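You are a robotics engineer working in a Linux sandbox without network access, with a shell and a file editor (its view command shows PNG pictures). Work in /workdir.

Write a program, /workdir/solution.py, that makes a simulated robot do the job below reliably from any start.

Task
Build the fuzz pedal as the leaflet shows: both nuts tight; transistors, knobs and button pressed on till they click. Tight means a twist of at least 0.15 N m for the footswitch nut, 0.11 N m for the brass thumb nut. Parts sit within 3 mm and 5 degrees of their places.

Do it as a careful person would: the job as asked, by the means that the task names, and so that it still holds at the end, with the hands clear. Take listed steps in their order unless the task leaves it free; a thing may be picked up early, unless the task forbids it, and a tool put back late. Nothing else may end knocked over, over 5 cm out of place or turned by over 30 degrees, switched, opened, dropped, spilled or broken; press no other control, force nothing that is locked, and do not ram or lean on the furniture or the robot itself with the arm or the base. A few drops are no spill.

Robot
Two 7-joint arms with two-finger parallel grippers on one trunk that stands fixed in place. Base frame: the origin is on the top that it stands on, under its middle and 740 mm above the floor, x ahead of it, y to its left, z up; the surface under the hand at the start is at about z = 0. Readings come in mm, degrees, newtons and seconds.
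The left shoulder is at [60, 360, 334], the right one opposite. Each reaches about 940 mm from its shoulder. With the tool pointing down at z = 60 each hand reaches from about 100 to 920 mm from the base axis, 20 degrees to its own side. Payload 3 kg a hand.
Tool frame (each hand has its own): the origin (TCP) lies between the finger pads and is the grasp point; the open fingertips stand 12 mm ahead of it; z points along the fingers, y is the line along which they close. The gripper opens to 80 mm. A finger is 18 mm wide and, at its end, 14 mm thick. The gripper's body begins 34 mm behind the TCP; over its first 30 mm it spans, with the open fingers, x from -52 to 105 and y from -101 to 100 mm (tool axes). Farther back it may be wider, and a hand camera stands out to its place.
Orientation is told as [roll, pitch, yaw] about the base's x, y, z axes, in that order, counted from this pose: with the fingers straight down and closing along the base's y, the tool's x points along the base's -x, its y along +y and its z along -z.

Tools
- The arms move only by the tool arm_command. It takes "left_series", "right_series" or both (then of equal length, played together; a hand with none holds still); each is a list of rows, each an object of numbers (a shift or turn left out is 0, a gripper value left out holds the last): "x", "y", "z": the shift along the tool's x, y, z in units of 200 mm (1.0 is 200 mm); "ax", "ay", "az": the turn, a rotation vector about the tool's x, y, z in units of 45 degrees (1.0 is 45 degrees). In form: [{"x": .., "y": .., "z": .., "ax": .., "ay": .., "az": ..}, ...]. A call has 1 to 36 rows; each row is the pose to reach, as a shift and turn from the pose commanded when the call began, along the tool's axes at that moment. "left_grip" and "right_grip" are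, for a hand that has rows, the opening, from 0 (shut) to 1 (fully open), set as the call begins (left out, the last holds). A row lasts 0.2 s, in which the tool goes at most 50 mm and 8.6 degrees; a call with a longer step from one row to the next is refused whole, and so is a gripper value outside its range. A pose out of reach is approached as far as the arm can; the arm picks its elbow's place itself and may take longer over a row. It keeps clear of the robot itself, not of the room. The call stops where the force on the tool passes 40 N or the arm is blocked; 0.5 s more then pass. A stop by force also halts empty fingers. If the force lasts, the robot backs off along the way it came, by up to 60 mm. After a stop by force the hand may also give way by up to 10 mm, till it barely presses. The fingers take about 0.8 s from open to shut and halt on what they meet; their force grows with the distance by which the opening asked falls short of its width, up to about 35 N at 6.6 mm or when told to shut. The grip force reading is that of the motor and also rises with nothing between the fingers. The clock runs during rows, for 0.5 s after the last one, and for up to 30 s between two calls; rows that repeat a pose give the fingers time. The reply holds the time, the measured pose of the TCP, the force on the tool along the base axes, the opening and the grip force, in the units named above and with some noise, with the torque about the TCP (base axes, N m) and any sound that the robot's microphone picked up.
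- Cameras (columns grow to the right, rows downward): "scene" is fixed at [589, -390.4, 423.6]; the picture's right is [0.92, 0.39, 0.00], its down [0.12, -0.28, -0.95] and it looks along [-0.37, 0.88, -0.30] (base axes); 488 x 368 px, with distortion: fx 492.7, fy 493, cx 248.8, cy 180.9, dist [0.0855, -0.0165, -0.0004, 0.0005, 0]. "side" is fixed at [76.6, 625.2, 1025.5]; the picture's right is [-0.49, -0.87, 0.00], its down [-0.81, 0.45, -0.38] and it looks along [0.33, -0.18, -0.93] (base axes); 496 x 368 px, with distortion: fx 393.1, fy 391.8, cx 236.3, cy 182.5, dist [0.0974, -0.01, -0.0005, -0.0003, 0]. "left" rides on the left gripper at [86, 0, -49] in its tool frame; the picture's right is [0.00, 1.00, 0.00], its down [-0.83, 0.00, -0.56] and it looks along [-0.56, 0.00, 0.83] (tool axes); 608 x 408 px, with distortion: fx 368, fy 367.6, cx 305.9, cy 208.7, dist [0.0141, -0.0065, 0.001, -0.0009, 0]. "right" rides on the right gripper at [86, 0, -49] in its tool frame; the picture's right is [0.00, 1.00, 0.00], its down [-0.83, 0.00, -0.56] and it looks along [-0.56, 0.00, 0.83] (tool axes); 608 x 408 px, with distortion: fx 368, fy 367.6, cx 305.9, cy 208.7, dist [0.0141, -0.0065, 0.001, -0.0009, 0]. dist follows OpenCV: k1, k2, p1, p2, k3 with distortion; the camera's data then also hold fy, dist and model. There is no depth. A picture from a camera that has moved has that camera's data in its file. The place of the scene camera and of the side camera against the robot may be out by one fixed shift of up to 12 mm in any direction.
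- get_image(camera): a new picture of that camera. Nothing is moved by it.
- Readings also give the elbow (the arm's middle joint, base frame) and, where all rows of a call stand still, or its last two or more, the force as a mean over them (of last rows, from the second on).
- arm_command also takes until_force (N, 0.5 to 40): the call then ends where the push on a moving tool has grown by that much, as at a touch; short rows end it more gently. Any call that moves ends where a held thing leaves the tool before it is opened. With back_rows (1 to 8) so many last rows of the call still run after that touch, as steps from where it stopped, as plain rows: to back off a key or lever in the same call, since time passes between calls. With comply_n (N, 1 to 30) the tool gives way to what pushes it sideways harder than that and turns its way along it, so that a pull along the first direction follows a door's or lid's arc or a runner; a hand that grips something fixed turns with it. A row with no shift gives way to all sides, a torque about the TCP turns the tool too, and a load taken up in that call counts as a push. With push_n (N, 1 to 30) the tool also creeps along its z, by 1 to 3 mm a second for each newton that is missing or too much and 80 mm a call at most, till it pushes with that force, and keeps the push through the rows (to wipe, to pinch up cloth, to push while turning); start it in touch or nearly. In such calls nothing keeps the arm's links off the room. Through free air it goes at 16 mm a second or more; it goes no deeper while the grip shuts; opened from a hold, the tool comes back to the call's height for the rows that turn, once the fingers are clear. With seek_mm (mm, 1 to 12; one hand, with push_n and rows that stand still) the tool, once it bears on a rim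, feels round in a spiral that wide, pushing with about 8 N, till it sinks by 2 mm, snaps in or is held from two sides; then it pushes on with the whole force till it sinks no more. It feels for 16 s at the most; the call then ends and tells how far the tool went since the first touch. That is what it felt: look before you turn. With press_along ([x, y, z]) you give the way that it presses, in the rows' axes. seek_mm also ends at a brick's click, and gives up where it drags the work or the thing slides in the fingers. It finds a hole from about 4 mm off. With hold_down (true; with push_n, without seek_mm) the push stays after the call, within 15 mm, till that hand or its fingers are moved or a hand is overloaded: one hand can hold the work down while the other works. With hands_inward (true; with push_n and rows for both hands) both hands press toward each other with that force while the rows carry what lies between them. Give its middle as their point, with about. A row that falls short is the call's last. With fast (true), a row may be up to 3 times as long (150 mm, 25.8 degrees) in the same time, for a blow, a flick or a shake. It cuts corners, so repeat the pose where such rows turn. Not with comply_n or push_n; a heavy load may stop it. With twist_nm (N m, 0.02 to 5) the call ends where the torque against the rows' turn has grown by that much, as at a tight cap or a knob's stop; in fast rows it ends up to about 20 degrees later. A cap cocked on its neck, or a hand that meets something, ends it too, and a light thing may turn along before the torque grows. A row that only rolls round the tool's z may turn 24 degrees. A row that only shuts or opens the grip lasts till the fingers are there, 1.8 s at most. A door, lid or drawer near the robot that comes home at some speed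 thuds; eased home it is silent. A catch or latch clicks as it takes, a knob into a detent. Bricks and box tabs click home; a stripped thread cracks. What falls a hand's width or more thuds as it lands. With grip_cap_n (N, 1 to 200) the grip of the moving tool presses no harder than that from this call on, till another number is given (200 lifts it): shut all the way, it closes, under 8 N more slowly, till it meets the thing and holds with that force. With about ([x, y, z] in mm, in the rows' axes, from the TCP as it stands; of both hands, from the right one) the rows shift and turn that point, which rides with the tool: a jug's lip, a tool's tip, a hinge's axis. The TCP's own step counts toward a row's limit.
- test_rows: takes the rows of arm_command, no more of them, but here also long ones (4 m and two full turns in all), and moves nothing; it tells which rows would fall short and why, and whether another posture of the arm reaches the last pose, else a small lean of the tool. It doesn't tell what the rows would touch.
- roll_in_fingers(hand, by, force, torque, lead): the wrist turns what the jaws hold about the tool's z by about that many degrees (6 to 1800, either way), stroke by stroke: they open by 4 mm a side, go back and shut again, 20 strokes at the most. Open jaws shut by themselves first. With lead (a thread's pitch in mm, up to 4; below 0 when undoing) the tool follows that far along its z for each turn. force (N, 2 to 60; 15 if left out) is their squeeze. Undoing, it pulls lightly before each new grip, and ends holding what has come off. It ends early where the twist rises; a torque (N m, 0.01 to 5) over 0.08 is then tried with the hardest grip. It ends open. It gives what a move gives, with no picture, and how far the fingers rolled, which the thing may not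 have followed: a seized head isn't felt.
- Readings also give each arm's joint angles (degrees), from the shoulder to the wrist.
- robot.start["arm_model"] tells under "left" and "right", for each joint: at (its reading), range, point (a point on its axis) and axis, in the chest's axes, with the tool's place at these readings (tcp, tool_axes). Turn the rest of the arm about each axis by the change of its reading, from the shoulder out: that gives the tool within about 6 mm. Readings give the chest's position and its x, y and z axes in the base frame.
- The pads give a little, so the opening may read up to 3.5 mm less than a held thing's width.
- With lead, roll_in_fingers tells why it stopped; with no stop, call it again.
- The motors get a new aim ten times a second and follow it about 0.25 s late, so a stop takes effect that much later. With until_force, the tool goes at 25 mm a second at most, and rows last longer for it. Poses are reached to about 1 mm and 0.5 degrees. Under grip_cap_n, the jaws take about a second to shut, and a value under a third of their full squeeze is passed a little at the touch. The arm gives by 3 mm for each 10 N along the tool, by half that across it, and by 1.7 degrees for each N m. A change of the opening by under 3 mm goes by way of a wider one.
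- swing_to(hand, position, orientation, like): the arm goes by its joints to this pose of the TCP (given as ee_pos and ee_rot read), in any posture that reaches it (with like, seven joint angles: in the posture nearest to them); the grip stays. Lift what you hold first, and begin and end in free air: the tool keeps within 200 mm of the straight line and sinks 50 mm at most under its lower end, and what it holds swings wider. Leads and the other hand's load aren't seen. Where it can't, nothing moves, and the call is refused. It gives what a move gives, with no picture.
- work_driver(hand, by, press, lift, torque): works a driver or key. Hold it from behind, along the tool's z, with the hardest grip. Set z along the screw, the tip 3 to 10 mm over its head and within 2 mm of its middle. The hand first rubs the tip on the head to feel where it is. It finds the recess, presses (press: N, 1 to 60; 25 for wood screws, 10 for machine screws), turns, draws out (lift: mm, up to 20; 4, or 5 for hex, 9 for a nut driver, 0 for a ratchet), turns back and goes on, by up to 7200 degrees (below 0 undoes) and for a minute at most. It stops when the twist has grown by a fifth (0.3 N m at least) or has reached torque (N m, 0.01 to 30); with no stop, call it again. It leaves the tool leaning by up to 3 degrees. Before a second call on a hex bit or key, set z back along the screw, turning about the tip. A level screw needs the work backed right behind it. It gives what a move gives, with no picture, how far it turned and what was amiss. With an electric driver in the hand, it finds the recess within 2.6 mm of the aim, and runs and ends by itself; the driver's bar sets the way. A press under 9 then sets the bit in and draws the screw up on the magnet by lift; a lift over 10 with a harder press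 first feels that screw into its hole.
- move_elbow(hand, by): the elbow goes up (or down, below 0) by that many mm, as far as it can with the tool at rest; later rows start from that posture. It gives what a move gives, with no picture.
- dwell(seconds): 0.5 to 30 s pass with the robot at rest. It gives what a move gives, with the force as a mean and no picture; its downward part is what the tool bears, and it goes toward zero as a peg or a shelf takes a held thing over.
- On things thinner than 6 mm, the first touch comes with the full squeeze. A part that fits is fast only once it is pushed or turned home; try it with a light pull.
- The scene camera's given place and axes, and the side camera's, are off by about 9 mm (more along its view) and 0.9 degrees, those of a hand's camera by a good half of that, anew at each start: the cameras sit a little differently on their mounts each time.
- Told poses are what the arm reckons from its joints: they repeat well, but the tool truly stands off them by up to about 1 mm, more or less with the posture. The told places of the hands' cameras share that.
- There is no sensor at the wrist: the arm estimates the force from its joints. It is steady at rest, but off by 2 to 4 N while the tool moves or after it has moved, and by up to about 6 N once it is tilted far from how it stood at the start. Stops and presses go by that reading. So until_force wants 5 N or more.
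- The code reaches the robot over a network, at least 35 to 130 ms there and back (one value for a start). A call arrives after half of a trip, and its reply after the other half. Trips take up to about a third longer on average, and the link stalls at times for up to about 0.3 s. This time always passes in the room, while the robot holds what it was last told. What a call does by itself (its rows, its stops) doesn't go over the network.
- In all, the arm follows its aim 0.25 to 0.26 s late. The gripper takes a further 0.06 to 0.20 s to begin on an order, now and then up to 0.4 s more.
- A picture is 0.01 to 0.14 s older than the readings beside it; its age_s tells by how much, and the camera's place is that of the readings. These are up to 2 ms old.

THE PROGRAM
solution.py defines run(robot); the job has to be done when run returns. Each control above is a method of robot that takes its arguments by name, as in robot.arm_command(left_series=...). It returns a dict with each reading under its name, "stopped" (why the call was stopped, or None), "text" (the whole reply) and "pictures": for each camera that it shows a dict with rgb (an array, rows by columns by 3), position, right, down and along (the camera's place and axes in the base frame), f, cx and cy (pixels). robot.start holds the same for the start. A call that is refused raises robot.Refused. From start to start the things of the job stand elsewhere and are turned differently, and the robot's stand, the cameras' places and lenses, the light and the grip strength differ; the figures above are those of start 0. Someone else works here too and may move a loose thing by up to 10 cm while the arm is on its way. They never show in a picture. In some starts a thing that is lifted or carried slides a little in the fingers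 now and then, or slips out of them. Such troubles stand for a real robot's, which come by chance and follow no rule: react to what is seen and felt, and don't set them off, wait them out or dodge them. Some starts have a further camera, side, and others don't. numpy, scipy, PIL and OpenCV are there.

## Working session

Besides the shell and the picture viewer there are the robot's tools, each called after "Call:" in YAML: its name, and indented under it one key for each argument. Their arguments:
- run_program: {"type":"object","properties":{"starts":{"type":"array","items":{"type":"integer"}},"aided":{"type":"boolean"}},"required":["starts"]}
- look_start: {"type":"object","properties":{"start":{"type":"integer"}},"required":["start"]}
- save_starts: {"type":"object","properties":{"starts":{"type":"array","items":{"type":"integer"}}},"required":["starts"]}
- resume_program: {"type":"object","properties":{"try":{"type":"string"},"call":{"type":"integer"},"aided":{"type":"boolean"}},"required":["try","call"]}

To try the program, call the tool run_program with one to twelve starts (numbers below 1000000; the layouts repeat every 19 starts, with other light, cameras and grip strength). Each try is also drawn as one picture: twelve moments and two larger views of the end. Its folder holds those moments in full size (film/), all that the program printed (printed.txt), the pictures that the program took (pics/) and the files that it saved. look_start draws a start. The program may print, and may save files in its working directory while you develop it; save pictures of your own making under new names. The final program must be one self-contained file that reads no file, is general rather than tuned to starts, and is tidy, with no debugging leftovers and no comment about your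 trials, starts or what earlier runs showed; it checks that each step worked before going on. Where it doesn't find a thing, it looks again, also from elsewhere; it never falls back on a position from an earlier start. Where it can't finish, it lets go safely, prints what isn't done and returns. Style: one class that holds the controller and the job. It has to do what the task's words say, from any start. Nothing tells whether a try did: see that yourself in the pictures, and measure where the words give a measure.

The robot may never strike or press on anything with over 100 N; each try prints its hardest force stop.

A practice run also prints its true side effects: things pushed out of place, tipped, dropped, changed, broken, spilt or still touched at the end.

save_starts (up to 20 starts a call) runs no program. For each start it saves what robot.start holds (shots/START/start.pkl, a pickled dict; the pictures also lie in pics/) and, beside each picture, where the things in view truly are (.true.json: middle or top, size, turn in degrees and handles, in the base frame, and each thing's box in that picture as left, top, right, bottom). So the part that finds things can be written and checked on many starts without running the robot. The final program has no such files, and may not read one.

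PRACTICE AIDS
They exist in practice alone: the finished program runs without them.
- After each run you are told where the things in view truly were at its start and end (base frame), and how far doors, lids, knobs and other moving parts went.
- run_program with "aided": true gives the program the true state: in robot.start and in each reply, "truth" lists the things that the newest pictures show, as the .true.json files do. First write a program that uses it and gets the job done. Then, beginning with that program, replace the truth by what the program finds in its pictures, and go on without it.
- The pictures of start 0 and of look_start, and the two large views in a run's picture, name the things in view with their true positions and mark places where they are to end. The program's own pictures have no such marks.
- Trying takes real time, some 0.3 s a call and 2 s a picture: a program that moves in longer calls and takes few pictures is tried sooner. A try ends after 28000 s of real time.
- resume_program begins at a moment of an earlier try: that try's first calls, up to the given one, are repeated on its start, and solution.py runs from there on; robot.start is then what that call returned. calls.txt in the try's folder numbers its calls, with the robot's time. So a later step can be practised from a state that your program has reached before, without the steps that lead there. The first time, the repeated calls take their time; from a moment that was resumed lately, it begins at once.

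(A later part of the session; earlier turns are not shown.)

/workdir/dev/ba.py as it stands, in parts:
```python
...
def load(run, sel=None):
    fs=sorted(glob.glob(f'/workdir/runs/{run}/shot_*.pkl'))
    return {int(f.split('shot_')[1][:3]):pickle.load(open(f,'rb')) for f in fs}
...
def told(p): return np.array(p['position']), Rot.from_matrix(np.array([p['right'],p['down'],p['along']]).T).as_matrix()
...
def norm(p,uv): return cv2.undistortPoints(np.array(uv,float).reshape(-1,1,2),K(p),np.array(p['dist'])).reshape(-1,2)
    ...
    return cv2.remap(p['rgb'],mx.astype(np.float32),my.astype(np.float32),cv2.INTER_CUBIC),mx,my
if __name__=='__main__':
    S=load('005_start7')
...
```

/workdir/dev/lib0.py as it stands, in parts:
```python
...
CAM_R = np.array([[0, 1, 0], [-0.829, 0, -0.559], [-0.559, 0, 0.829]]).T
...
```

View /workdir/pics/s.png

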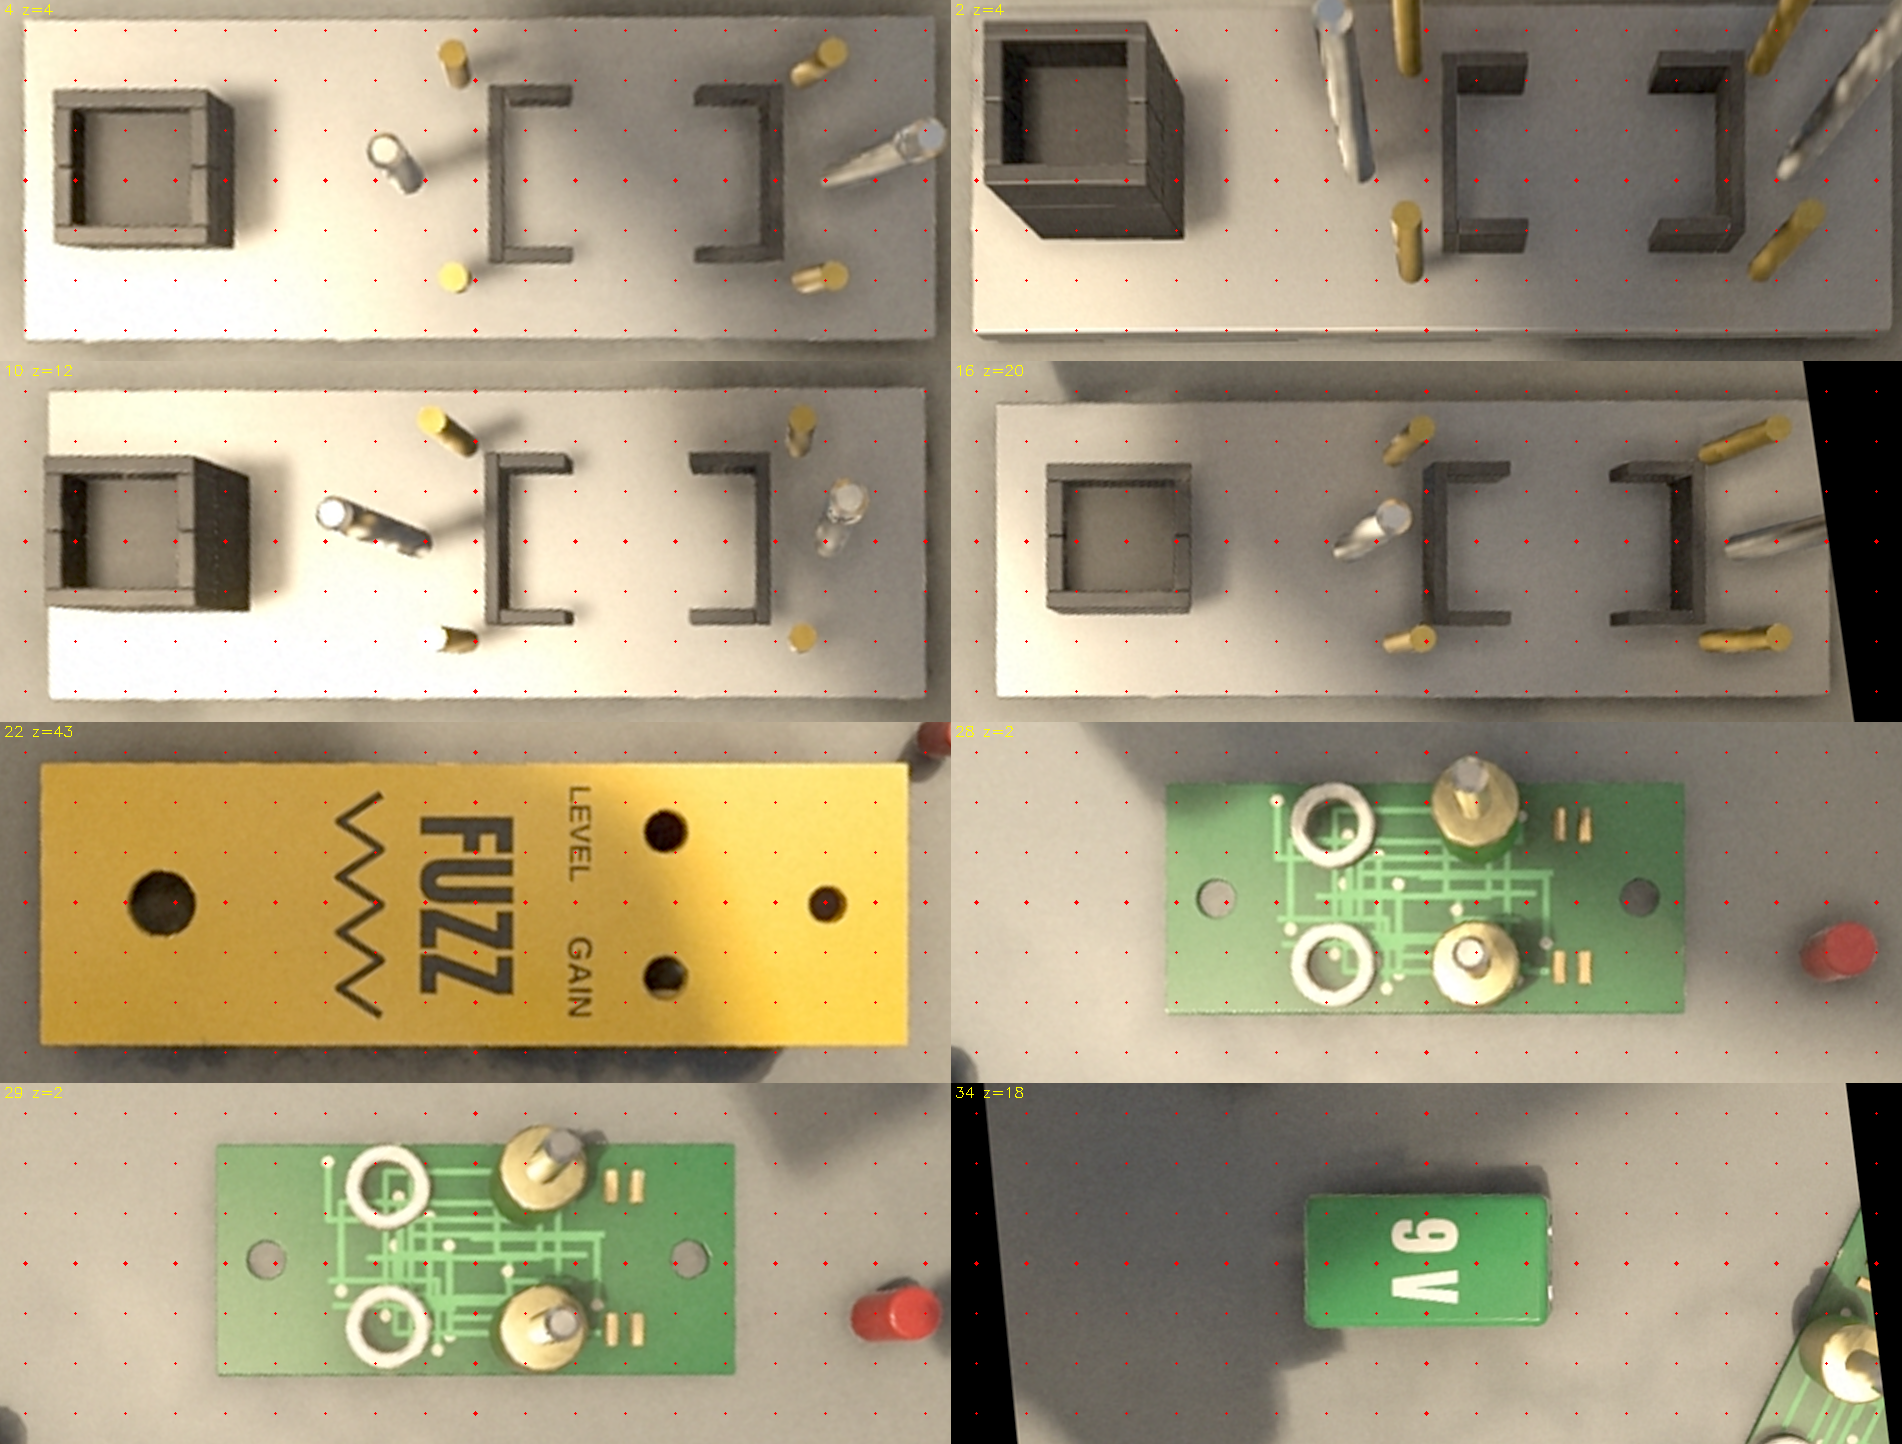

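```bash
cd /workdir; cat > dev/geo.py <<'E'
exec(open('/workdir/dev/ba.py').read().split("if __name__")[0])
def box(x,y,sx,sy,z0,z1): return ('box',x,y,sx/2,sy/2,z0,z1)
def cyl(x,y,d,z0,z1): return ('cyl',x,y,d/2,d/2,z0,z1)
def rim(x,y,d,z): return ('rim',x,y,d/2,d/2,z,z)
def samples(solids,eye,ref=None,step=1.5):
    P=[];T=[]
    for s,r in zip(solids,ref or solids):
        k,x,y,a,b,z0,z1=s
        def line(p,q,L):
            n=max(1,int(L/step/(1+L/80))); t=((np.arange(n)+.5)/n)[:,None]; p=np.array(p);q=np.array(q)
            P.append(p+(q-p)*t); T.append(np.tile((q-p)/np.linalg.norm(q-p),(n,1)))
        if k=='box':
            c=[(x-a,y-b),(x+a,y-b),(x+a,y+b),(x-a,y+b)]
            for i in range(4):
                for z in (z0,z1): line((*c[i],z),(*c[i-1],z),2*r[3+(i+1)%2])
                line((*c[i],z0),(*c[i],z1),r[6]-r[5])
        else:
            n=max(12,int(2*np.pi*r[3]/step)); t=np.arange(n)*2*np.pi/n
            for z in ((z0,z1) if k=='cyl' else (z1,)):
                P.append(np.c_[x+a*np.cos(t),y+a*np.sin(t),t*0+z]); T.append(np.c_[-np.sin(t),np.cos(t),t*0])
            if k=='cyl':
                d=eye[:2]-(x,y); h=np.arctan2(d[1],d[0]); w=np.arccos(min(1,a/np.linalg.norm(d)))
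                for g in (h-w,h+w): line((x+a*np.cos(g),y+a*np.sin(g),z0),(x+a*np.cos(g),y+a*np.sin(g),z1),r[6]-r[5])
    return np.vstack(P),np.vstack(T)
def hidden(P,eye,solids,m=0.1):
    D=eye-P; D=np.where(np.abs(D)<1e-9,1e-9,D); out=np.zeros(len(P),bool)
    for k,x,y,a,b,z0,z1 in solids:
        if k=='rim': continue
        lo=(np.array([x-a+m,y-b+m,z0-.01])-P)/D; hi=(np.array([x+a-m,y+b-m,z1-m])-P)/D
        t0=np.minimum(lo,hi); t1=np.maximum(lo,hi)
        if k=='cyl':
            o=P[:,:2]-(x,y); A=(D[:,:2]**2).sum(1); B=(o*D[:,:2]).sum(1); s=np.sqrt(np.maximum(B*B-A*((o*o).sum(1)-(a-m)**2),0))
            t0[:,0]=t0[:,1]=(-B-s)/A; t1[:,0]=t1[:,1]=(-B+s)/A
        out|=np.maximum(t0.max(1),0)<np.minimum(t1.min(1),1)
    return out
def edges(img,uv,n,reach):
    off=np.arange(-reach-1,reach+1.01,.5); q=(uv[:,None]+off[None,:,None]*n[:,None]).astype(np.float32)
    pr=cv2.remap(img,q[...,0],q[...,1],cv2.INTER_LINEAR)
    g=np.linalg.norm(pr[:,2:]-pr[:,:-2],axis=2); s=g/(pr[:,1:-1].mean(2)+25); off=off[1:-1]
    peak=(g[:,1:-1]>=g[:,:-2])&(g[:,1:-1]>g[:,2:])
    sc=peak*np.minimum(s[:,1:-1],.3)*np.exp(-(off[1:-1]/reach)**2*1.5); i=sc.argmax(1)+1; r=np.arange(len(uv))
    a,b,c=g[r,i-1],g[r,i],g[r,i+1]
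    return off[i]+.25*(a-c)/np.minimum(a-2*b+c,-1e-6), np.clip((s[r,i]-.03)/.1,0,1)*(sc.max(1)>0)
def cam(p,he,hand,d=np.zeros(3)):
    c,R=told(p); return np.array(p['last'][hand+'_ee_pos'])+d+R@(CAM_R.T@[86,0,-50.5]+he[:3]), R@Rot.from_rotvec(he[3:],degrees=True).as_matrix()
def project(p,c,R,X):
    Y=(X-c)@R; x=Y[:,0]/Y[:,2]; y=Y[:,1]/Y[:,2]; r2=x*x+y*y; k=p['dist']; s=1+k[0]*r2+k[1]*r2*r2
    return np.c_[p['f']*(x*s+2*k[2]*x*y+k[3]*(r2+2*x*x))+p['cx'],p['fy']*(y*s+k[2]*(r2+2*y*y)+2*k[3]*x*y)+p['cy']]
def Rz(a): return Rot.from_euler('z',a,degrees=True).as_matrix()
def joint(S,hand,items,G,free,he,reaches=(5,3,2,2,1.5),perview=False,fithe=True,pv=0.3):
    # items: list of (modelfn, pose[x,y,z,yaw], [views])
    ids=sorted({i for it in items for i in it[2]})
    x=np.r_[he,[G[k] for k in free],np.concatenate([it[1] for it in items]),np.zeros(3*len(ids))]
    nf=len(free); o2=6+nf+4*len(items)
    def geom(x): g=dict(G); g.update(zip(free,x[6:6+nf])); return g
    def uvs(x,k,i,eye,tang=False):
        fn=items[k][0]; q=x[6+nf+4*k:10+nf+4*k]; j=ids.index(i)
        P,T=samples(fn(geom(x)),eye,fn(G)); c,R=cam(S[i],x[:6],hand,x[o2+3*j:o2+3*j+3]); M=Rz(q[3])
        uv=project(S[i],c,R,P@M.T+q[:3])
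        return (uv,project(S[i],c,R,(P+.05*T)@M.T+q[:3])-uv,P) if tang else uv
    x0=x.copy(); obs={}
    for reach in reaches:
        JJ=[];rr=[];ww=[]
        for k,it in enumerate(items):
            for i in it[2]:
                q=x[6+nf+4*k:10+nf+4*k]; eye=Rz(q[3]).T@(cam(S[i],x[:6],hand)[0]-q[:3])
                uv,t,P=uvs(x,k,i,eye,True); ok=~hidden(P,eye,it[0](geom(x)))&(uv[:,0]>8)&(uv[:,0]<600)&(uv[:,1]>8)&(uv[:,1]<(355 if hand=='right' else 320))
                if ok.sum()<5: continue
                n=np.c_[-t[:,1],t[:,0]][ok]; n/=np.linalg.norm(n,axis=1)[:,None]
                img=S[i].setdefault('img',cv2.GaussianBlur(S[i]['rgb'].astype(np.float32),(0,0),.6))
                d,w=edges(img,uv[ok],n,reach); J=np.zeros((ok.sum(),len(x))); j=ids.index(i)
                used=[6+a for a,f in enumerate(free) if it[0]({**G,f:G[f]+1})!=it[0](G)]
                for a in (list(range(6)) if fithe else [])+used+list(range(6+nf+4*k,10+nf+4*k))+(list(range(o2+3*j,o2+3*j+3)) if perview else []):
                    y=x.copy(); y[a]+=.01; J[:,a]=((uvs(y,k,i,eye)-uv)[ok]*n).sum(1)/.01
                JJ.append(J);rr.append(d);ww.append(w); obs[k,i]=(uv[ok],n,d,w)
        J=np.vstack(JJ);r=np.concatenate(rr);w=np.concatenate(ww); dx=np.zeros(len(x))
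        pri=np.full(len(x),.05); pri[o2:]=10/pv**2
        for _ in range(10):
            W=w/(1+((r-J@dx)/(reach/4))**2)**2
            dx=np.linalg.solve(J.T@(J*W[:,None])+np.diag(pri),J.T@(W*r)-pri*(x-x0))
        x=x+dx; e=(r-J@dx)[w>.5]
    print('med',np.median(np.abs(e)).round(3),'he',x[:6]); g=geom(x)
    print({k:round(float(g[k]),2) for k in free})
    poses=x[6+nf:o2].reshape(-1,4); print(poses)
    if perview: print({i:x[o2+3*j:o2+3*j+3].round(2).tolist() for j,i in enumerate(ids)})
    return x[:6],g,poses,obs
def draw(S,obs,keys,out,zoom=3,size=(300,200),cols=3):
    T=[]
    for k in keys:
        uv,n,d,w=obs[k]; c=(uv.min(0)+uv.max(0))/2-np.array(size)/2
        M=np.array([[zoom,0,-c[0]*zoom],[0,zoom,-c[1]*zoom]],float)
        im=cv2.warpAffine(S[k[1]]['rgb'][...,::-1].copy(),M,(int(size[0]*zoom),int(size[1]*zoom)),flags=cv2.INTER_CUBIC)
        for p,a,b in zip((uv-c)*zoom,d,w): cv2.circle(im,(int(round(p[0])),int(round(p[1]))),1,(255,0,255) if b>.3 and abs(a)<.7 else (255,255,0),-1)
        T.append(im)
    while len(T)%cols: T.append(T[0]*0)
    cv2.imwrite(out,np.vstack([np.hstack(T[r:r+cols]) for r in range(0,len(T),cols)]))
G=dict(pl=4,pu=-62,po=28,pi=22,ph=20,su=-14,sd=6,sh=40,tu=70,th=56,b1=-4,b2=66,bv=19,bd=5,bh=23,cu=32,cl=56,cw=33,ct=3,ch=12,ca=15,
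 CH=43,CL=172,CW=56,h1=-62,d1=13,h2=38,v2=14.5,d2=8.5,h3=70,d3=7.5,BL=103,BW=46,BT=1.6,BH=42,Bd=7.5,ku=-18,kv=14,kD=16,kd=11,kh=5,ou=10,ov=14.5,oD=16,oh=17,fd=6,fh=35)
def base(g):
    o=[box(0,0,180,64,0,g['pl']),box(g['pu'],0,g['po'],g['po'],g['pl'],g['ph']),box(g['pu'],0,g['pi'],g['pi'],g['ph']-.01,g['ph']),cyl(g['su'],0,g['sd'],g['pl'],g['sh']),cyl(g['tu'],0,g['sd'],g['pl'],g['th'])]
    o+=[cyl(g[u],s*g['bv'],g['bd'],g['pl'],g['bh']) for u in('b1','b2') for s in(1,-1)]
    for s in(1,-1):
        o.append(box(g['cu']+s*(g['cl']-g['ct'])/2,0,g['ct'],g['cw'],g['pl'],g['ch']))
        o+=[box(g['cu']+s*(g['cl']-g['ca'])/2,t*(g['cw']-g['ct'])/2,g['ca'],g['ct'],g['pl'],g['ch']) for t in(1,-1)]
    return o
def cover(g): return [box(0,0,g['CL'],g['CW'],0,g['CH']),rim(g['h1'],0,g['d1'],g['CH']),rim(g['h3'],0,g['d3'],g['CH'])]+[rim(g['h2'],s*g['v2'],g['d2'],g['CH']) for s in(1,-1)]
def board(g):
    o=[box(0,0,g['BL'],g['BW'],0,g['BT'])]
    for s in(1,-1): o+=[rim(s*g['BH'],0,g['Bd'],g['BT']),cyl(g['ku'],s*g['kv'],g['kD'],g['BT'],g['kh']),rim(g['ku'],s*g['kv'],g['kd'],g['kh']),cyl(g['ou'],s*g['ov'],g['oD'],g['BT'],g['oh']),cyl(g['ou'],s*g['ov'],g['fd'],g['oh'],g['fh'])]
    return o
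E
cat > /tmp/a.py <<'E'
exec(open('/workdir/dev/geo.py').read())
S=load('005_start7'); he=np.load('/tmp/he7.npy')
items=[(base,[396,163,0,15],range(18)),(cover,[347,288,0,174],range(18,24)),(board,[250,36,0,2],[27,28,29,30,31,42,43,44,45,46,47])]
free=[k for k in G if k not in('CH','BT')]
he,g,poses,obs=joint(S,'right',items,G,free,he,(6,5,4,3,2,2))
items=[(a,p,c) for (a,b,c),p in zip(items,poses)]
he,g,poses,obs=joint(S,'right',items,g,free,he,(3,2,2,1.5),True)
pickle.dump((he,g,poses),open('/tmp/g.pkl','wb'))
draw(S,obs,[(0,6),(0,14),(2,27),(2,29)],'pics/s.png',2,(460,340),2)
E
time python3 /tmp/a.py
```

```text
med 0.378 he [-2.18 -7.11  3.91  0.4   0.02 -0.23]
{'pl': 3.35, 'pu': -61.92, 'po': 27.81, 'pi': 22.21, 'ph': 19.16, 'su': -13.85, 'sd': 5.92, 'sh': 36.08, 'tu': 70.16, 'th': 52.93, 'b1': -3.8, 'b2': 64.15, 'bv': 20.01, 'bd': 4.88, 'bh': 20.11, 'cu': 30.18, 'cl': 55.99, 'cw': 33.56, 'ct': 2.77, 'ch': 11.15, 'ca': 15.82, 'CL': 172.08, 'CW': 55.91, 'h1': -62.09, 'd1': 13.42, 'h2': 38.06, 'v2': 14.53, 'd2': 8.75, 'h3': 70.12, 'd3': 7.53, 'BL': 102.75, 'BW': 46.0, 'BH': 42.1, 'Bd': 7.51, 'ku': -17.55, 'kv': 13.52, 'kD': 15.92, 'kd': 10.43, 'kh': 6.13, 'ou': 10.54, 'ov': 14.47, 'oD': 15.59, 'oh': 18.04, 'fd': 5.84, 'fh': 34.72}
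[[396.95 162.73   2.52  15.11]
 [347.55 287.35  -0.55 173.93]
 [249.93  36.04   0.24   2.11]]
med 0.302 he [-2.33 -7.18  3.92  0.37  0.07 -0.21]
{'pl': 3.4, 'pu': -61.92, 'po': 27.76, 'pi': 22.27, 'ph': 19.46, 'su': -13.94, 'sd': 5.96, 'sh': 35.99, 'tu': 70.1, 'th': 52.9, 'b1': -3.91, 'b2': 64.08, 'bv': 20.01, 'bd': 4.93, 'bh': 19.98, 'cu': 30.11, 'cl': 56.01, 'cw': 33.57, 'ct': 2.78, 'ch': 11.13, 'ca': 15.82, 'CL': 172.05, 'CW': 55.91, 'h1': -62.01, 'd1': 13.4, 'h2': 38.06, 'v2': 14.52, 'd2': 8.75, 'h3': 70.1, 'd3': 7.53, 'BL': 102.85, 'BW': 46.05, 'BH': 42.55, 'Bd': 7.85, 'ku': -17.5, 'kv': 13.49, 'kD': 15.97, 'kd': 10.43, 'kh': 6.07, 'ou': 10.54, 'ov': 14.5, 'oD': 15.83, 'oh': 18.14, 'fd': 5.99, 'fh': 34.69}
[[397.01 162.74   2.54  15.12]
 [347.55 287.37  -0.52 173.92]
 [249.85  36.05   0.29   2.07]]
{0: [-0.07, 0.04, -0.02], 1: [0.04, -0.03, 0.02], 2: [-0.0, 0.04, 0.08], 3: [0.06, -0.05, 0.02], 4: [0.11, 0.05, 0.02], 5: [0.06, -0.1, 0.0], 6: [-0.05, -0.08, 0.01], 7: [-0.01, 0.05, 0.01], 8: [-0.07, -0.01, 0.05], 9: [0.02, 0.01, -0.05], 10: [0.06, 0.03, -0.03], 11: [-0.04, 0.11, 0.0], 12: [-0.08, 0.01, -0.11], 13: [-0.02, 0.07, 0.02], 14: [-0.07, 0.01, -0.02], 15: [0.05, 0.02, -0.0], 16: [0.05, -0.15, -0.02], 17: [-0.01, -0.01, 0.01], 18: [0.01, 0.0, -0.02], 19: [0.01, 0.06, -0.01], 20: [0.01, -0.01, 0.02], 21: [0.02, 0.02, -0.0], 22: [-0.1, -0.0, 0.02], 23: [0.05, -0.07, -0.01], 27: [-0.09, 0.02, 0.09], 28: [-0.11, 0.03, 0.01], 29: [-0.02, 0.11, 0.0], 30: [0.06, -0.02, 0.04], 31: [-0.06, -0.02, -0.03], 42: [0.03, -0.05, 0.02], 43: [0.07, -0.06, -0.03], 44: [0.06, -0.02, -0.05], 45: [0.02, -0.03, -0.02], 46: [0.01, 0.04, -0.01], 47: [0.03, -0.0, -0.02]}
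real	0m20.661s
user	0m23.009s
sys	0m0.371s
```

View /workdir/pics/s.png

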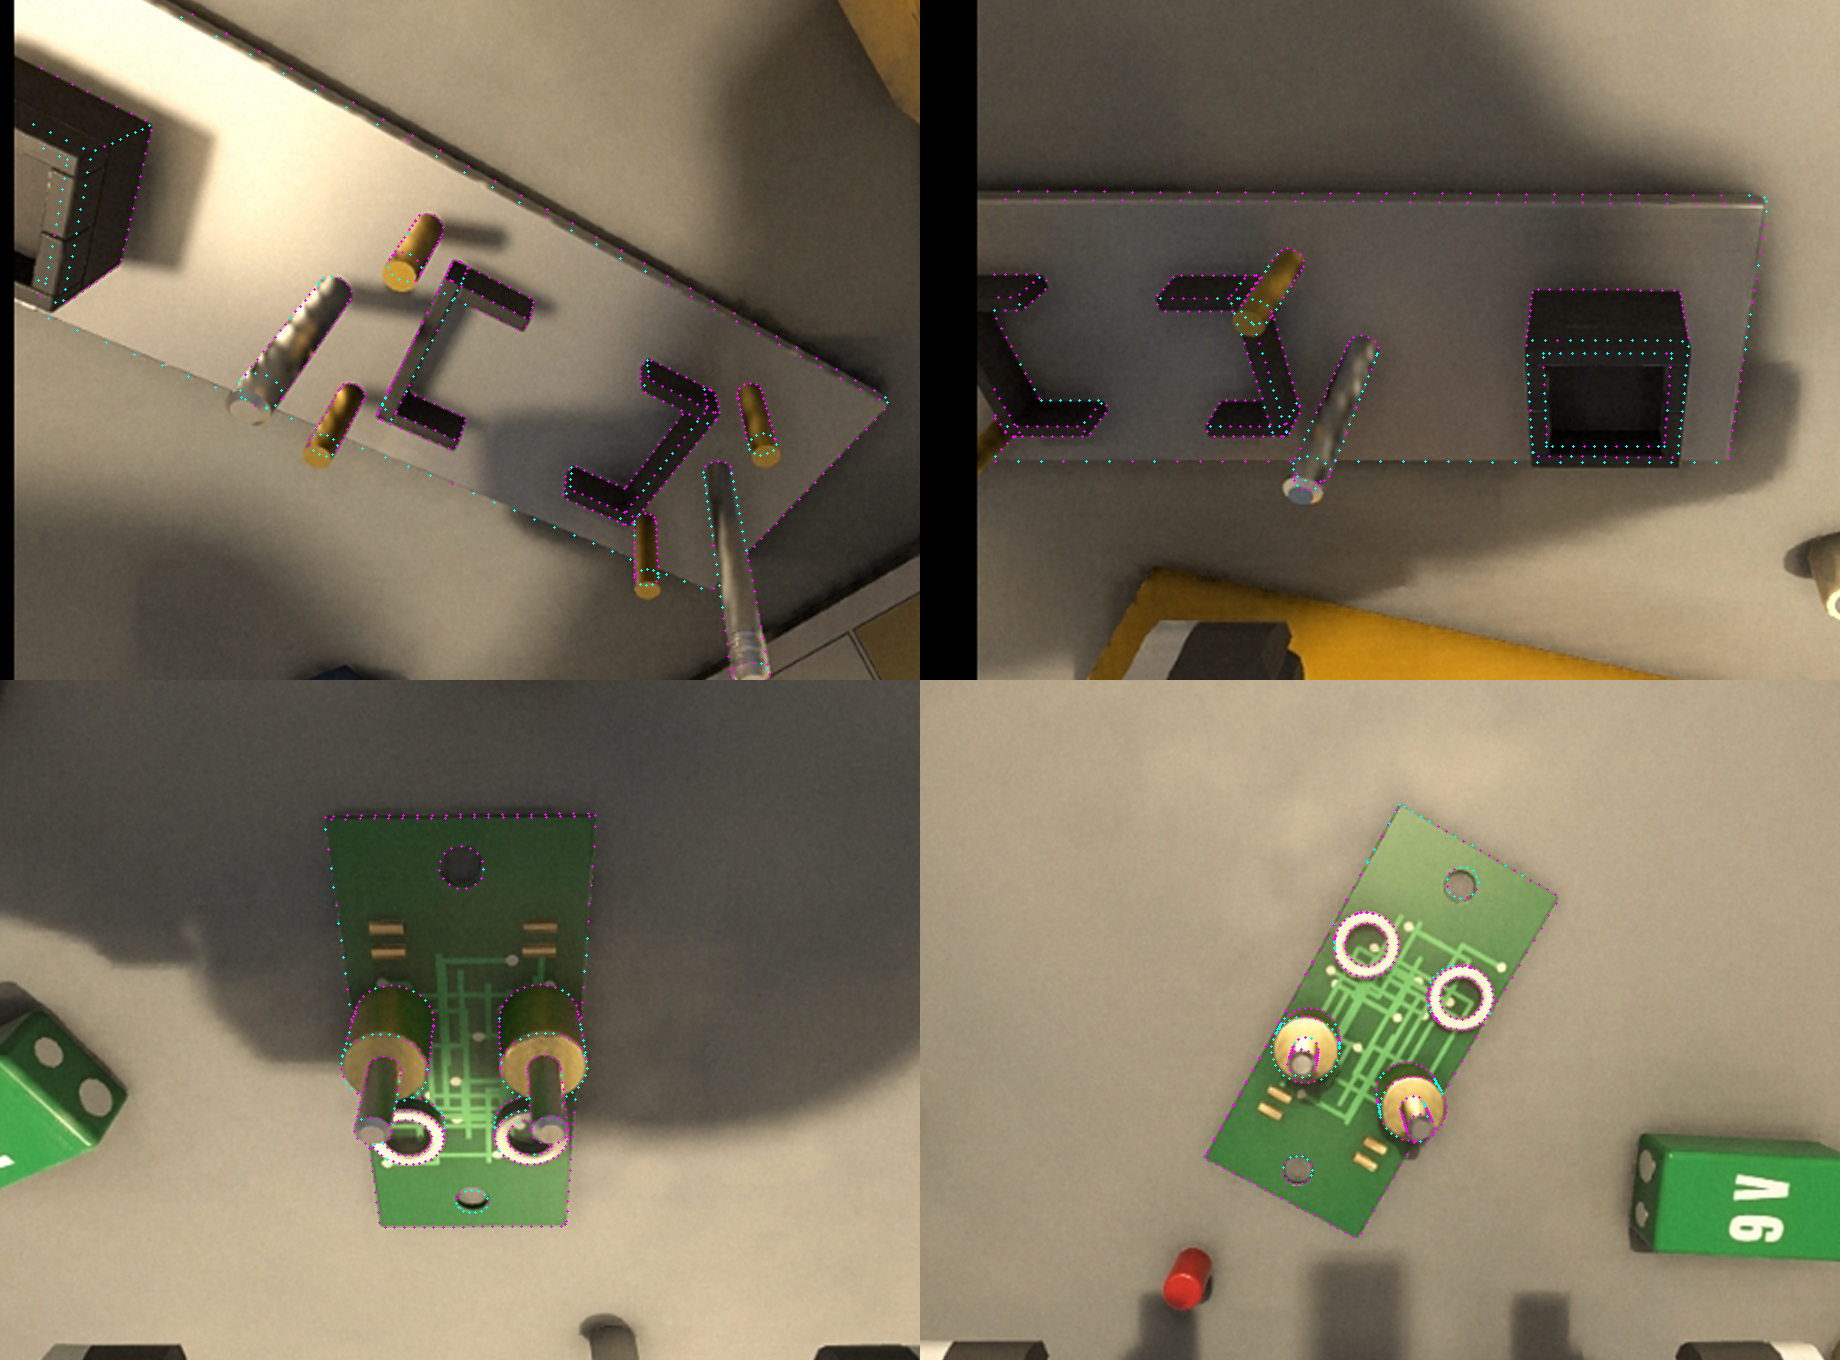

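```bash
cd /workdir; cat > /tmp/a.py <<'E'
exec(open('/workdir/dev/geo.py').read())
S=load('005_start7'); he,g,poses=pickle.load(open('/tmp/g.pkl','rb'))
g.update(pl=6,ph=25,sh=42,th=56,bh=25.5,ch=14,p0=2.5,B1=-41.5,B2=42.5)
b0=base;bo=board
def base(g): o=b0(g); o[0]=box(0,0,180,64,g['p0'],g['pl']); return o
def board(g): o=bo(g); o[1]=rim(g['B1'],0,g['Bd'],g['BT']); o[6]=rim(g['B2'],0,g['Bd'],g['BT']); return o
poses[0,2]=0
items=[(base,poses[0],range(18)),(board,poses[2],[27,28,29,30,31,42,43,44,45,46,47])]
free='p0 ph pi po sh th bh ch cl cw ct B1 B2 Bd BT kh kd oh fh ku ou'.split()
he,g,poses,obs=joint(S,'right',items,g,free,he,(4,3,2,2,1.5),True,False)
draw(S,obs,[(0,6),(0,14)],'pics/s1.png',2,(460,250),2)
T=[]
def crop(i,X,hand='right',h=he,z=7,w=44):
    c,R=cam(S[i],h,hand); u=project(S[i],c,R,np.array([X],float))[0]-w
    im=cv2.warpAffine(S[i]['rgb'][...,::-1].copy(),np.array([[z,0,-u[0]*z],[0,z,-u[1]*z]]),(2*w*z,2*w*z),flags=cv2.INTER_CUBIC)
    im=(255*(im/255.)**.7).astype(np.uint8); T.append(cv2.resize(im,(306,306),interpolation=cv2.INTER_AREA))
for i in (37,39,40): crop(i,(258,198,8))
for i in (43,45,46): crop(i,(330,28,8))
for i in (49,51,52): crop(i,(337,-62,8))
for i in (55,56,58): crop(i,(455,50,27),w=75)
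for i in (100,101,102): crop(i,(372,363,5),'left',he*0)
for i in (103,104,105): crop(i,(436,357,6),'left',he*0,w=55)
cv2.imwrite('pics/s.png',np.vstack([cv2.resize(cv2.imread('pics/s1.png'),(1836,500))]+[np.hstack(T[k:k+6]) for k in (0,6,12)]))
E
time python3 /tmp/a.py
```

```text
med 0.285 he [-2.33 -7.18  3.92  0.37  0.07 -0.21]
{'p0': 2.57, 'ph': 24.67, 'pi': 21.59, 'po': 27.78, 'sh': 42.92, 'th': 55.47, 'bh': 25.93, 'ch': 13.71, 'cl': 56.0, 'cw': 33.56, 'ct': 2.79, 'B1': -41.52, 'B2': 42.57, 'Bd': 7.84, 'BT': 1.66, 'kh': 6.11, 'kd': 10.44, 'oh': 18.18, 'fh': 34.74, 'ku': -17.48, 'ou': 10.55}
[[397.   162.72  -0.03  15.14]
 [249.84  36.05   0.24   2.06]]
{0: [-0.07, 0.02, -0.02], 1: [0.11, -0.02, -0.02], 2: [-0.01, 0.05, 0.1], 3: [0.04, -0.04, 0.07], 4: [0.12, 0.09, 0.0], 5: [0.05, -0.11, 0.0], 6: [-0.06, -0.11, 0.01], 7: [-0.01, 0.03, -0.0], 8: [-0.08, 0.0, 0.03], 9: [0.01, -0.0, -0.03], 10: [0.05, 0.03, -0.03], 11: [-0.06, 0.13, 0.01], 12: [-0.09, -0.0, -0.11], 13: [-0.02, 0.06, 0.03], 14: [-0.08, -0.01, -0.06], 15: [0.04, -0.01, 0.0], 16: [0.02, -0.13, 0.0], 17: [0.04, 0.02, 0.01], 27: [-0.1, 0.02, 0.1], 28: [-0.1, 0.03, 0.0], 29: [-0.01, 0.11, -0.0], 30: [0.06, -0.01, 0.04], 31: [-0.06, -0.02, -0.03], 42: [0.03, -0.06, 0.02], 43: [0.07, -0.05, -0.03], 44: [0.06, -0.03, -0.05], 45: [0.02, -0.03, -0.02], 46: [0.01, 0.04, -0.01], 47: [0.03, -0.0, -0.02]}
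real	0m6.775s
user	0m7.878s
sys	0m0.304s
```

View /workdir/pics/s.png

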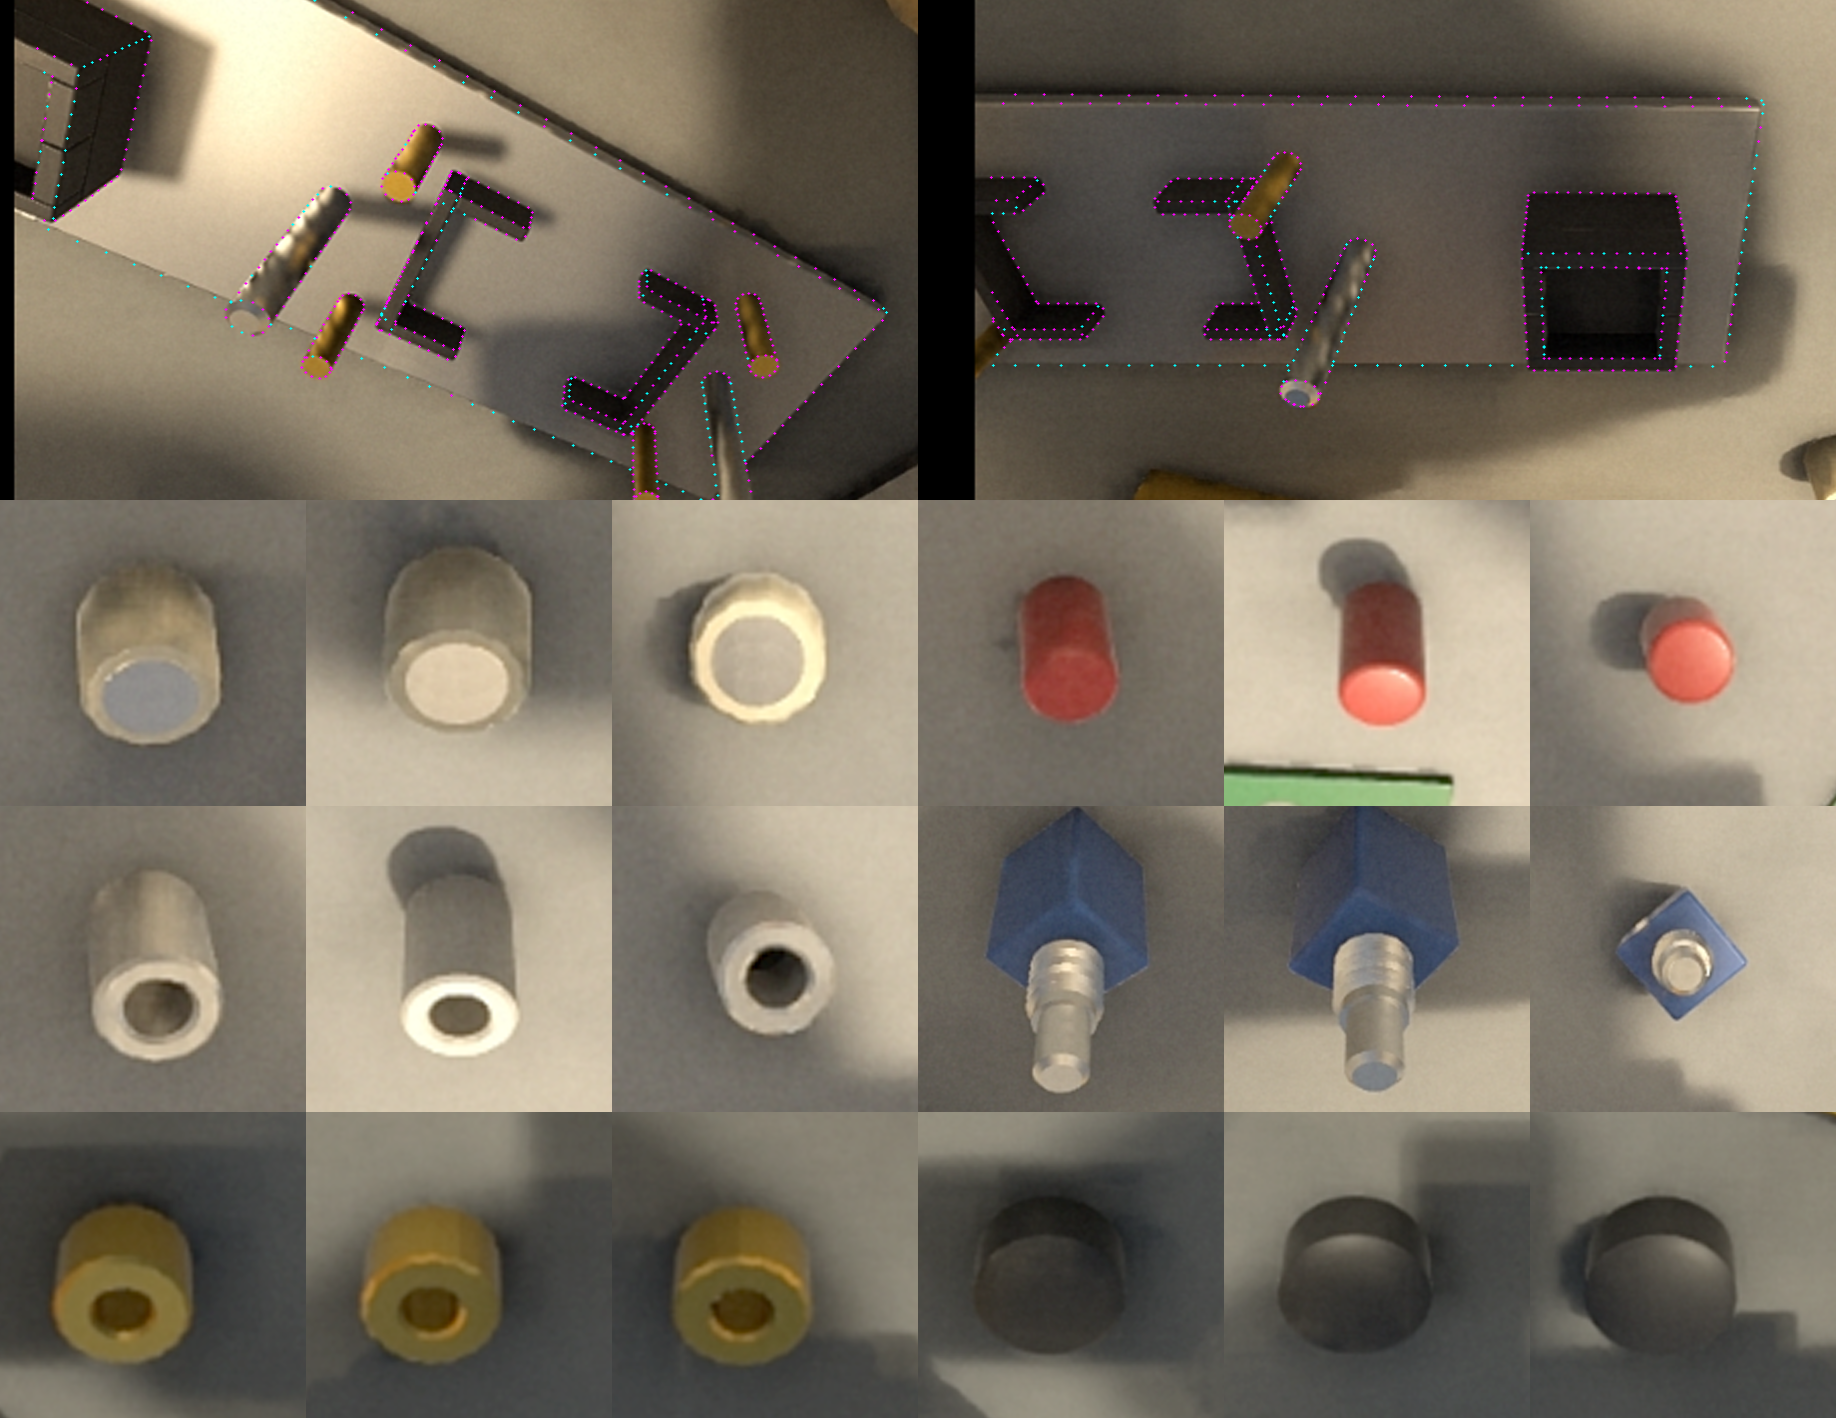

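```bash
cd /workdir; python3 - <<'E'
s=open('dev/geo.py').read()
s=s.replace("def cyl(x,y,d,z0,z1): return ('cyl',x,y,d/2,d/2,z0,z1)","def cyl(x,y,d,z0,z1,d1=None): return ('cyl',x,y,d/2,(d1 or d)/2,z0,z1)")
s=s.replace("""            for z in ((z0,z1) if k=='cyl' else (z1,)):
                P.append(np.c_[x+a*np.cos(t),y+a*np.sin(t),t*0+z])""","""            for z,q in (((z0,a),(z1,b)) if k=='cyl' else ((z1,a),)):
                P.append(np.c_[x+q*np.cos(t),y+q*np.sin(t),t*0+z])""")
s=s.replace("(x+a*np.cos(g),y+a*np.sin(g),z1)","(x+b*np.cos(g),y+b*np.sin(g),z1)")
s=s.replace("        if k=='rim': continue\n","        if k=='rim': continue\n        if k=='cyl': a=b=min(a,b)\n")
open('dev/geo.py','w').write(s)
E
cat > /tmp/a.py <<'E'
exec(open('/workdir/dev/geo.py').read())
S=load('005_start7'); he,g,poses=pickle.load(open('/tmp/g.pkl','rb'))
g=dict(k0=17,k1=15,kh=15,kd=11.5,td=10,th=15,sD=13,sh=17,sd=7.5,w=20,wh=25,bd=12,bh=39,pd=8,ph=49,al=48,aw=26,ah=17.5,nD=16,nh=11,nd=7,uD=22,uh=10)
knob=lambda g:[cyl(0,0,g['k0'],0,g['kh'],g['k1']),rim(0,0,g['kd'],g['kh'])]
tr=lambda g:[cyl(0,0,g['td'],0,g['th'])]
sp=lambda g:[cyl(0,0,g['sD'],0,g['sh']),rim(0,0,g['sd'],g['sh'])]
sw=lambda g:[box(0,0,g['w'],g['w'],0,g['wh']),cyl(0,0,g['bd'],g['wh'],g['bh']),cyl(0,0,g['pd'],g['bh'],g['ph'])]
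ba=lambda g:[box(0,0,g['al'],g['aw'],0,g['ah'])]
nu=lambda g:[cyl(0,0,g['nD'],0,g['nh']),rim(0,0,g['nd'],g['nh'])]
bu=lambda g:[cyl(0,0,g['uD'],0,g['uh'])]
items=[(knob,[258,198,0,0],range(36,42)),(tr,[330,28,0,0],range(42,48)),(sp,[337,-62,0,0],range(48,54)),(sw,[455,50,0,74],range(54,60)),(ba,[237,137,0,-62],range(30,36))]
he,g,poses,obs=joint(S,'right',items,g,list(g)[:18],he,(5,4,3,2,2,1.5),True,False,0.15)
draw(S,obs,[(0,37),(2,51),(3,55),(3,56),(4,31)],'pics/s1.png',2.4,(150,160),5)
items=[(nu,[372,363,0,0],range(100,103)),(bu,[436,357,0,0],range(103,106))]
h2=he*0
for k in range(2):
    h2,g2,poses,obs=joint(S,'left',items,g,[] if k==0 else list(g)[18:],h2,(14,12,9,7,5,4,3,2,2,1.5)[6*k:])
    items=[(a,p,c) for (a,b,c),p in zip(items,poses)]
E
time python3 /tmp/a.py
```

```text
med 0.368 he [-2.33 -7.18  3.92  0.37  0.07 -0.21]
{'k0': 16.96, 'k1': 14.61, 'kh': 13.89, 'kd': 11.06, 'td': 9.56, 'th': 14.14, 'sD': 12.93, 'sh': 16.17, 'sd': 7.09, 'w': 19.54, 'wh': 26.29, 'bd': 11.76, 'bh': 38.63, 'pd': 7.96, 'ph': 48.63, 'al': 48.13, 'aw': 26.49, 'ah': 14.38}
[[259.04 198.07   0.89  -1.19]
 [329.81  27.4    0.39   0.  ]
 [337.07 -62.13   0.66  -0.  ]
 [455.58  49.85   0.4   75.5 ]
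 [237.64 136.42   1.67 -61.61]]
{30: [0.02, 0.01, 0.0], 31: [-0.0, 0.0, -0.0], 32: [-0.0, -0.01, -0.01], 33: [-0.0, -0.0, 0.0], 34: [-0.01, -0.0, 0.0], 35: [0.0, 0.01, 0.0], 36: [-0.0, 0.0, -0.0], 37: [-0.0, 0.0, -0.0], 38: [-0.0, 0.0, 0.0], 39: [-0.0, -0.01, 0.0], 40: [0.0, 0.0, 0.0], 41: [0.0, 0.0, 0.0], 42: [-0.0, -0.0, 0.0], 43: [-0.0, 0.0, 0.0], 44: [0.0, 0.0, 0.0], 45: [0.0, -0.0, -0.0], 46: [-0.0, -0.0, 0.0], 47: [0.0, -0.0, -0.0], 48: [-0.01, -0.01, -0.0], 49: [-0.0, 0.01, 0.0], 50: [-0.01, -0.0, 0.0], 51: [0.0, -0.01, -0.0], 52: [0.01, 0.01, 0.0], 53: [0.01, 0.0, 0.0], 54: [-0.01, -0.01, -0.0], 55: [-0.01, 0.01, -0.0], 56: [-0.0, 0.0, 0.01], 57: [0.0, -0.01, -0.0], 58: [0.01, 0.01, -0.0], 59: [-0.0, -0.01, -0.0]}
med 0.265 he [ 0.99 -2.65 -7.01  0.39  0.75 -1.25]
{}
[[371.62 362.72  -2.46   0.  ]
 [436.1  357.06  -1.71   0.  ]]
med 0.224 he [ 0.93 -3.23 -7.31  0.32  0.79 -1.06]
{'nD': 16.01, 'nh': 9.61, 'nd': 6.68, 'uD': 22.14, 'uh': 10.01}
[[371.62 362.79  -1.72   0.  ]
 [436.11 357.06  -2.36   0.  ]]
real	0m2.347s
user	0m3.044s
sys	0m0.208s
```

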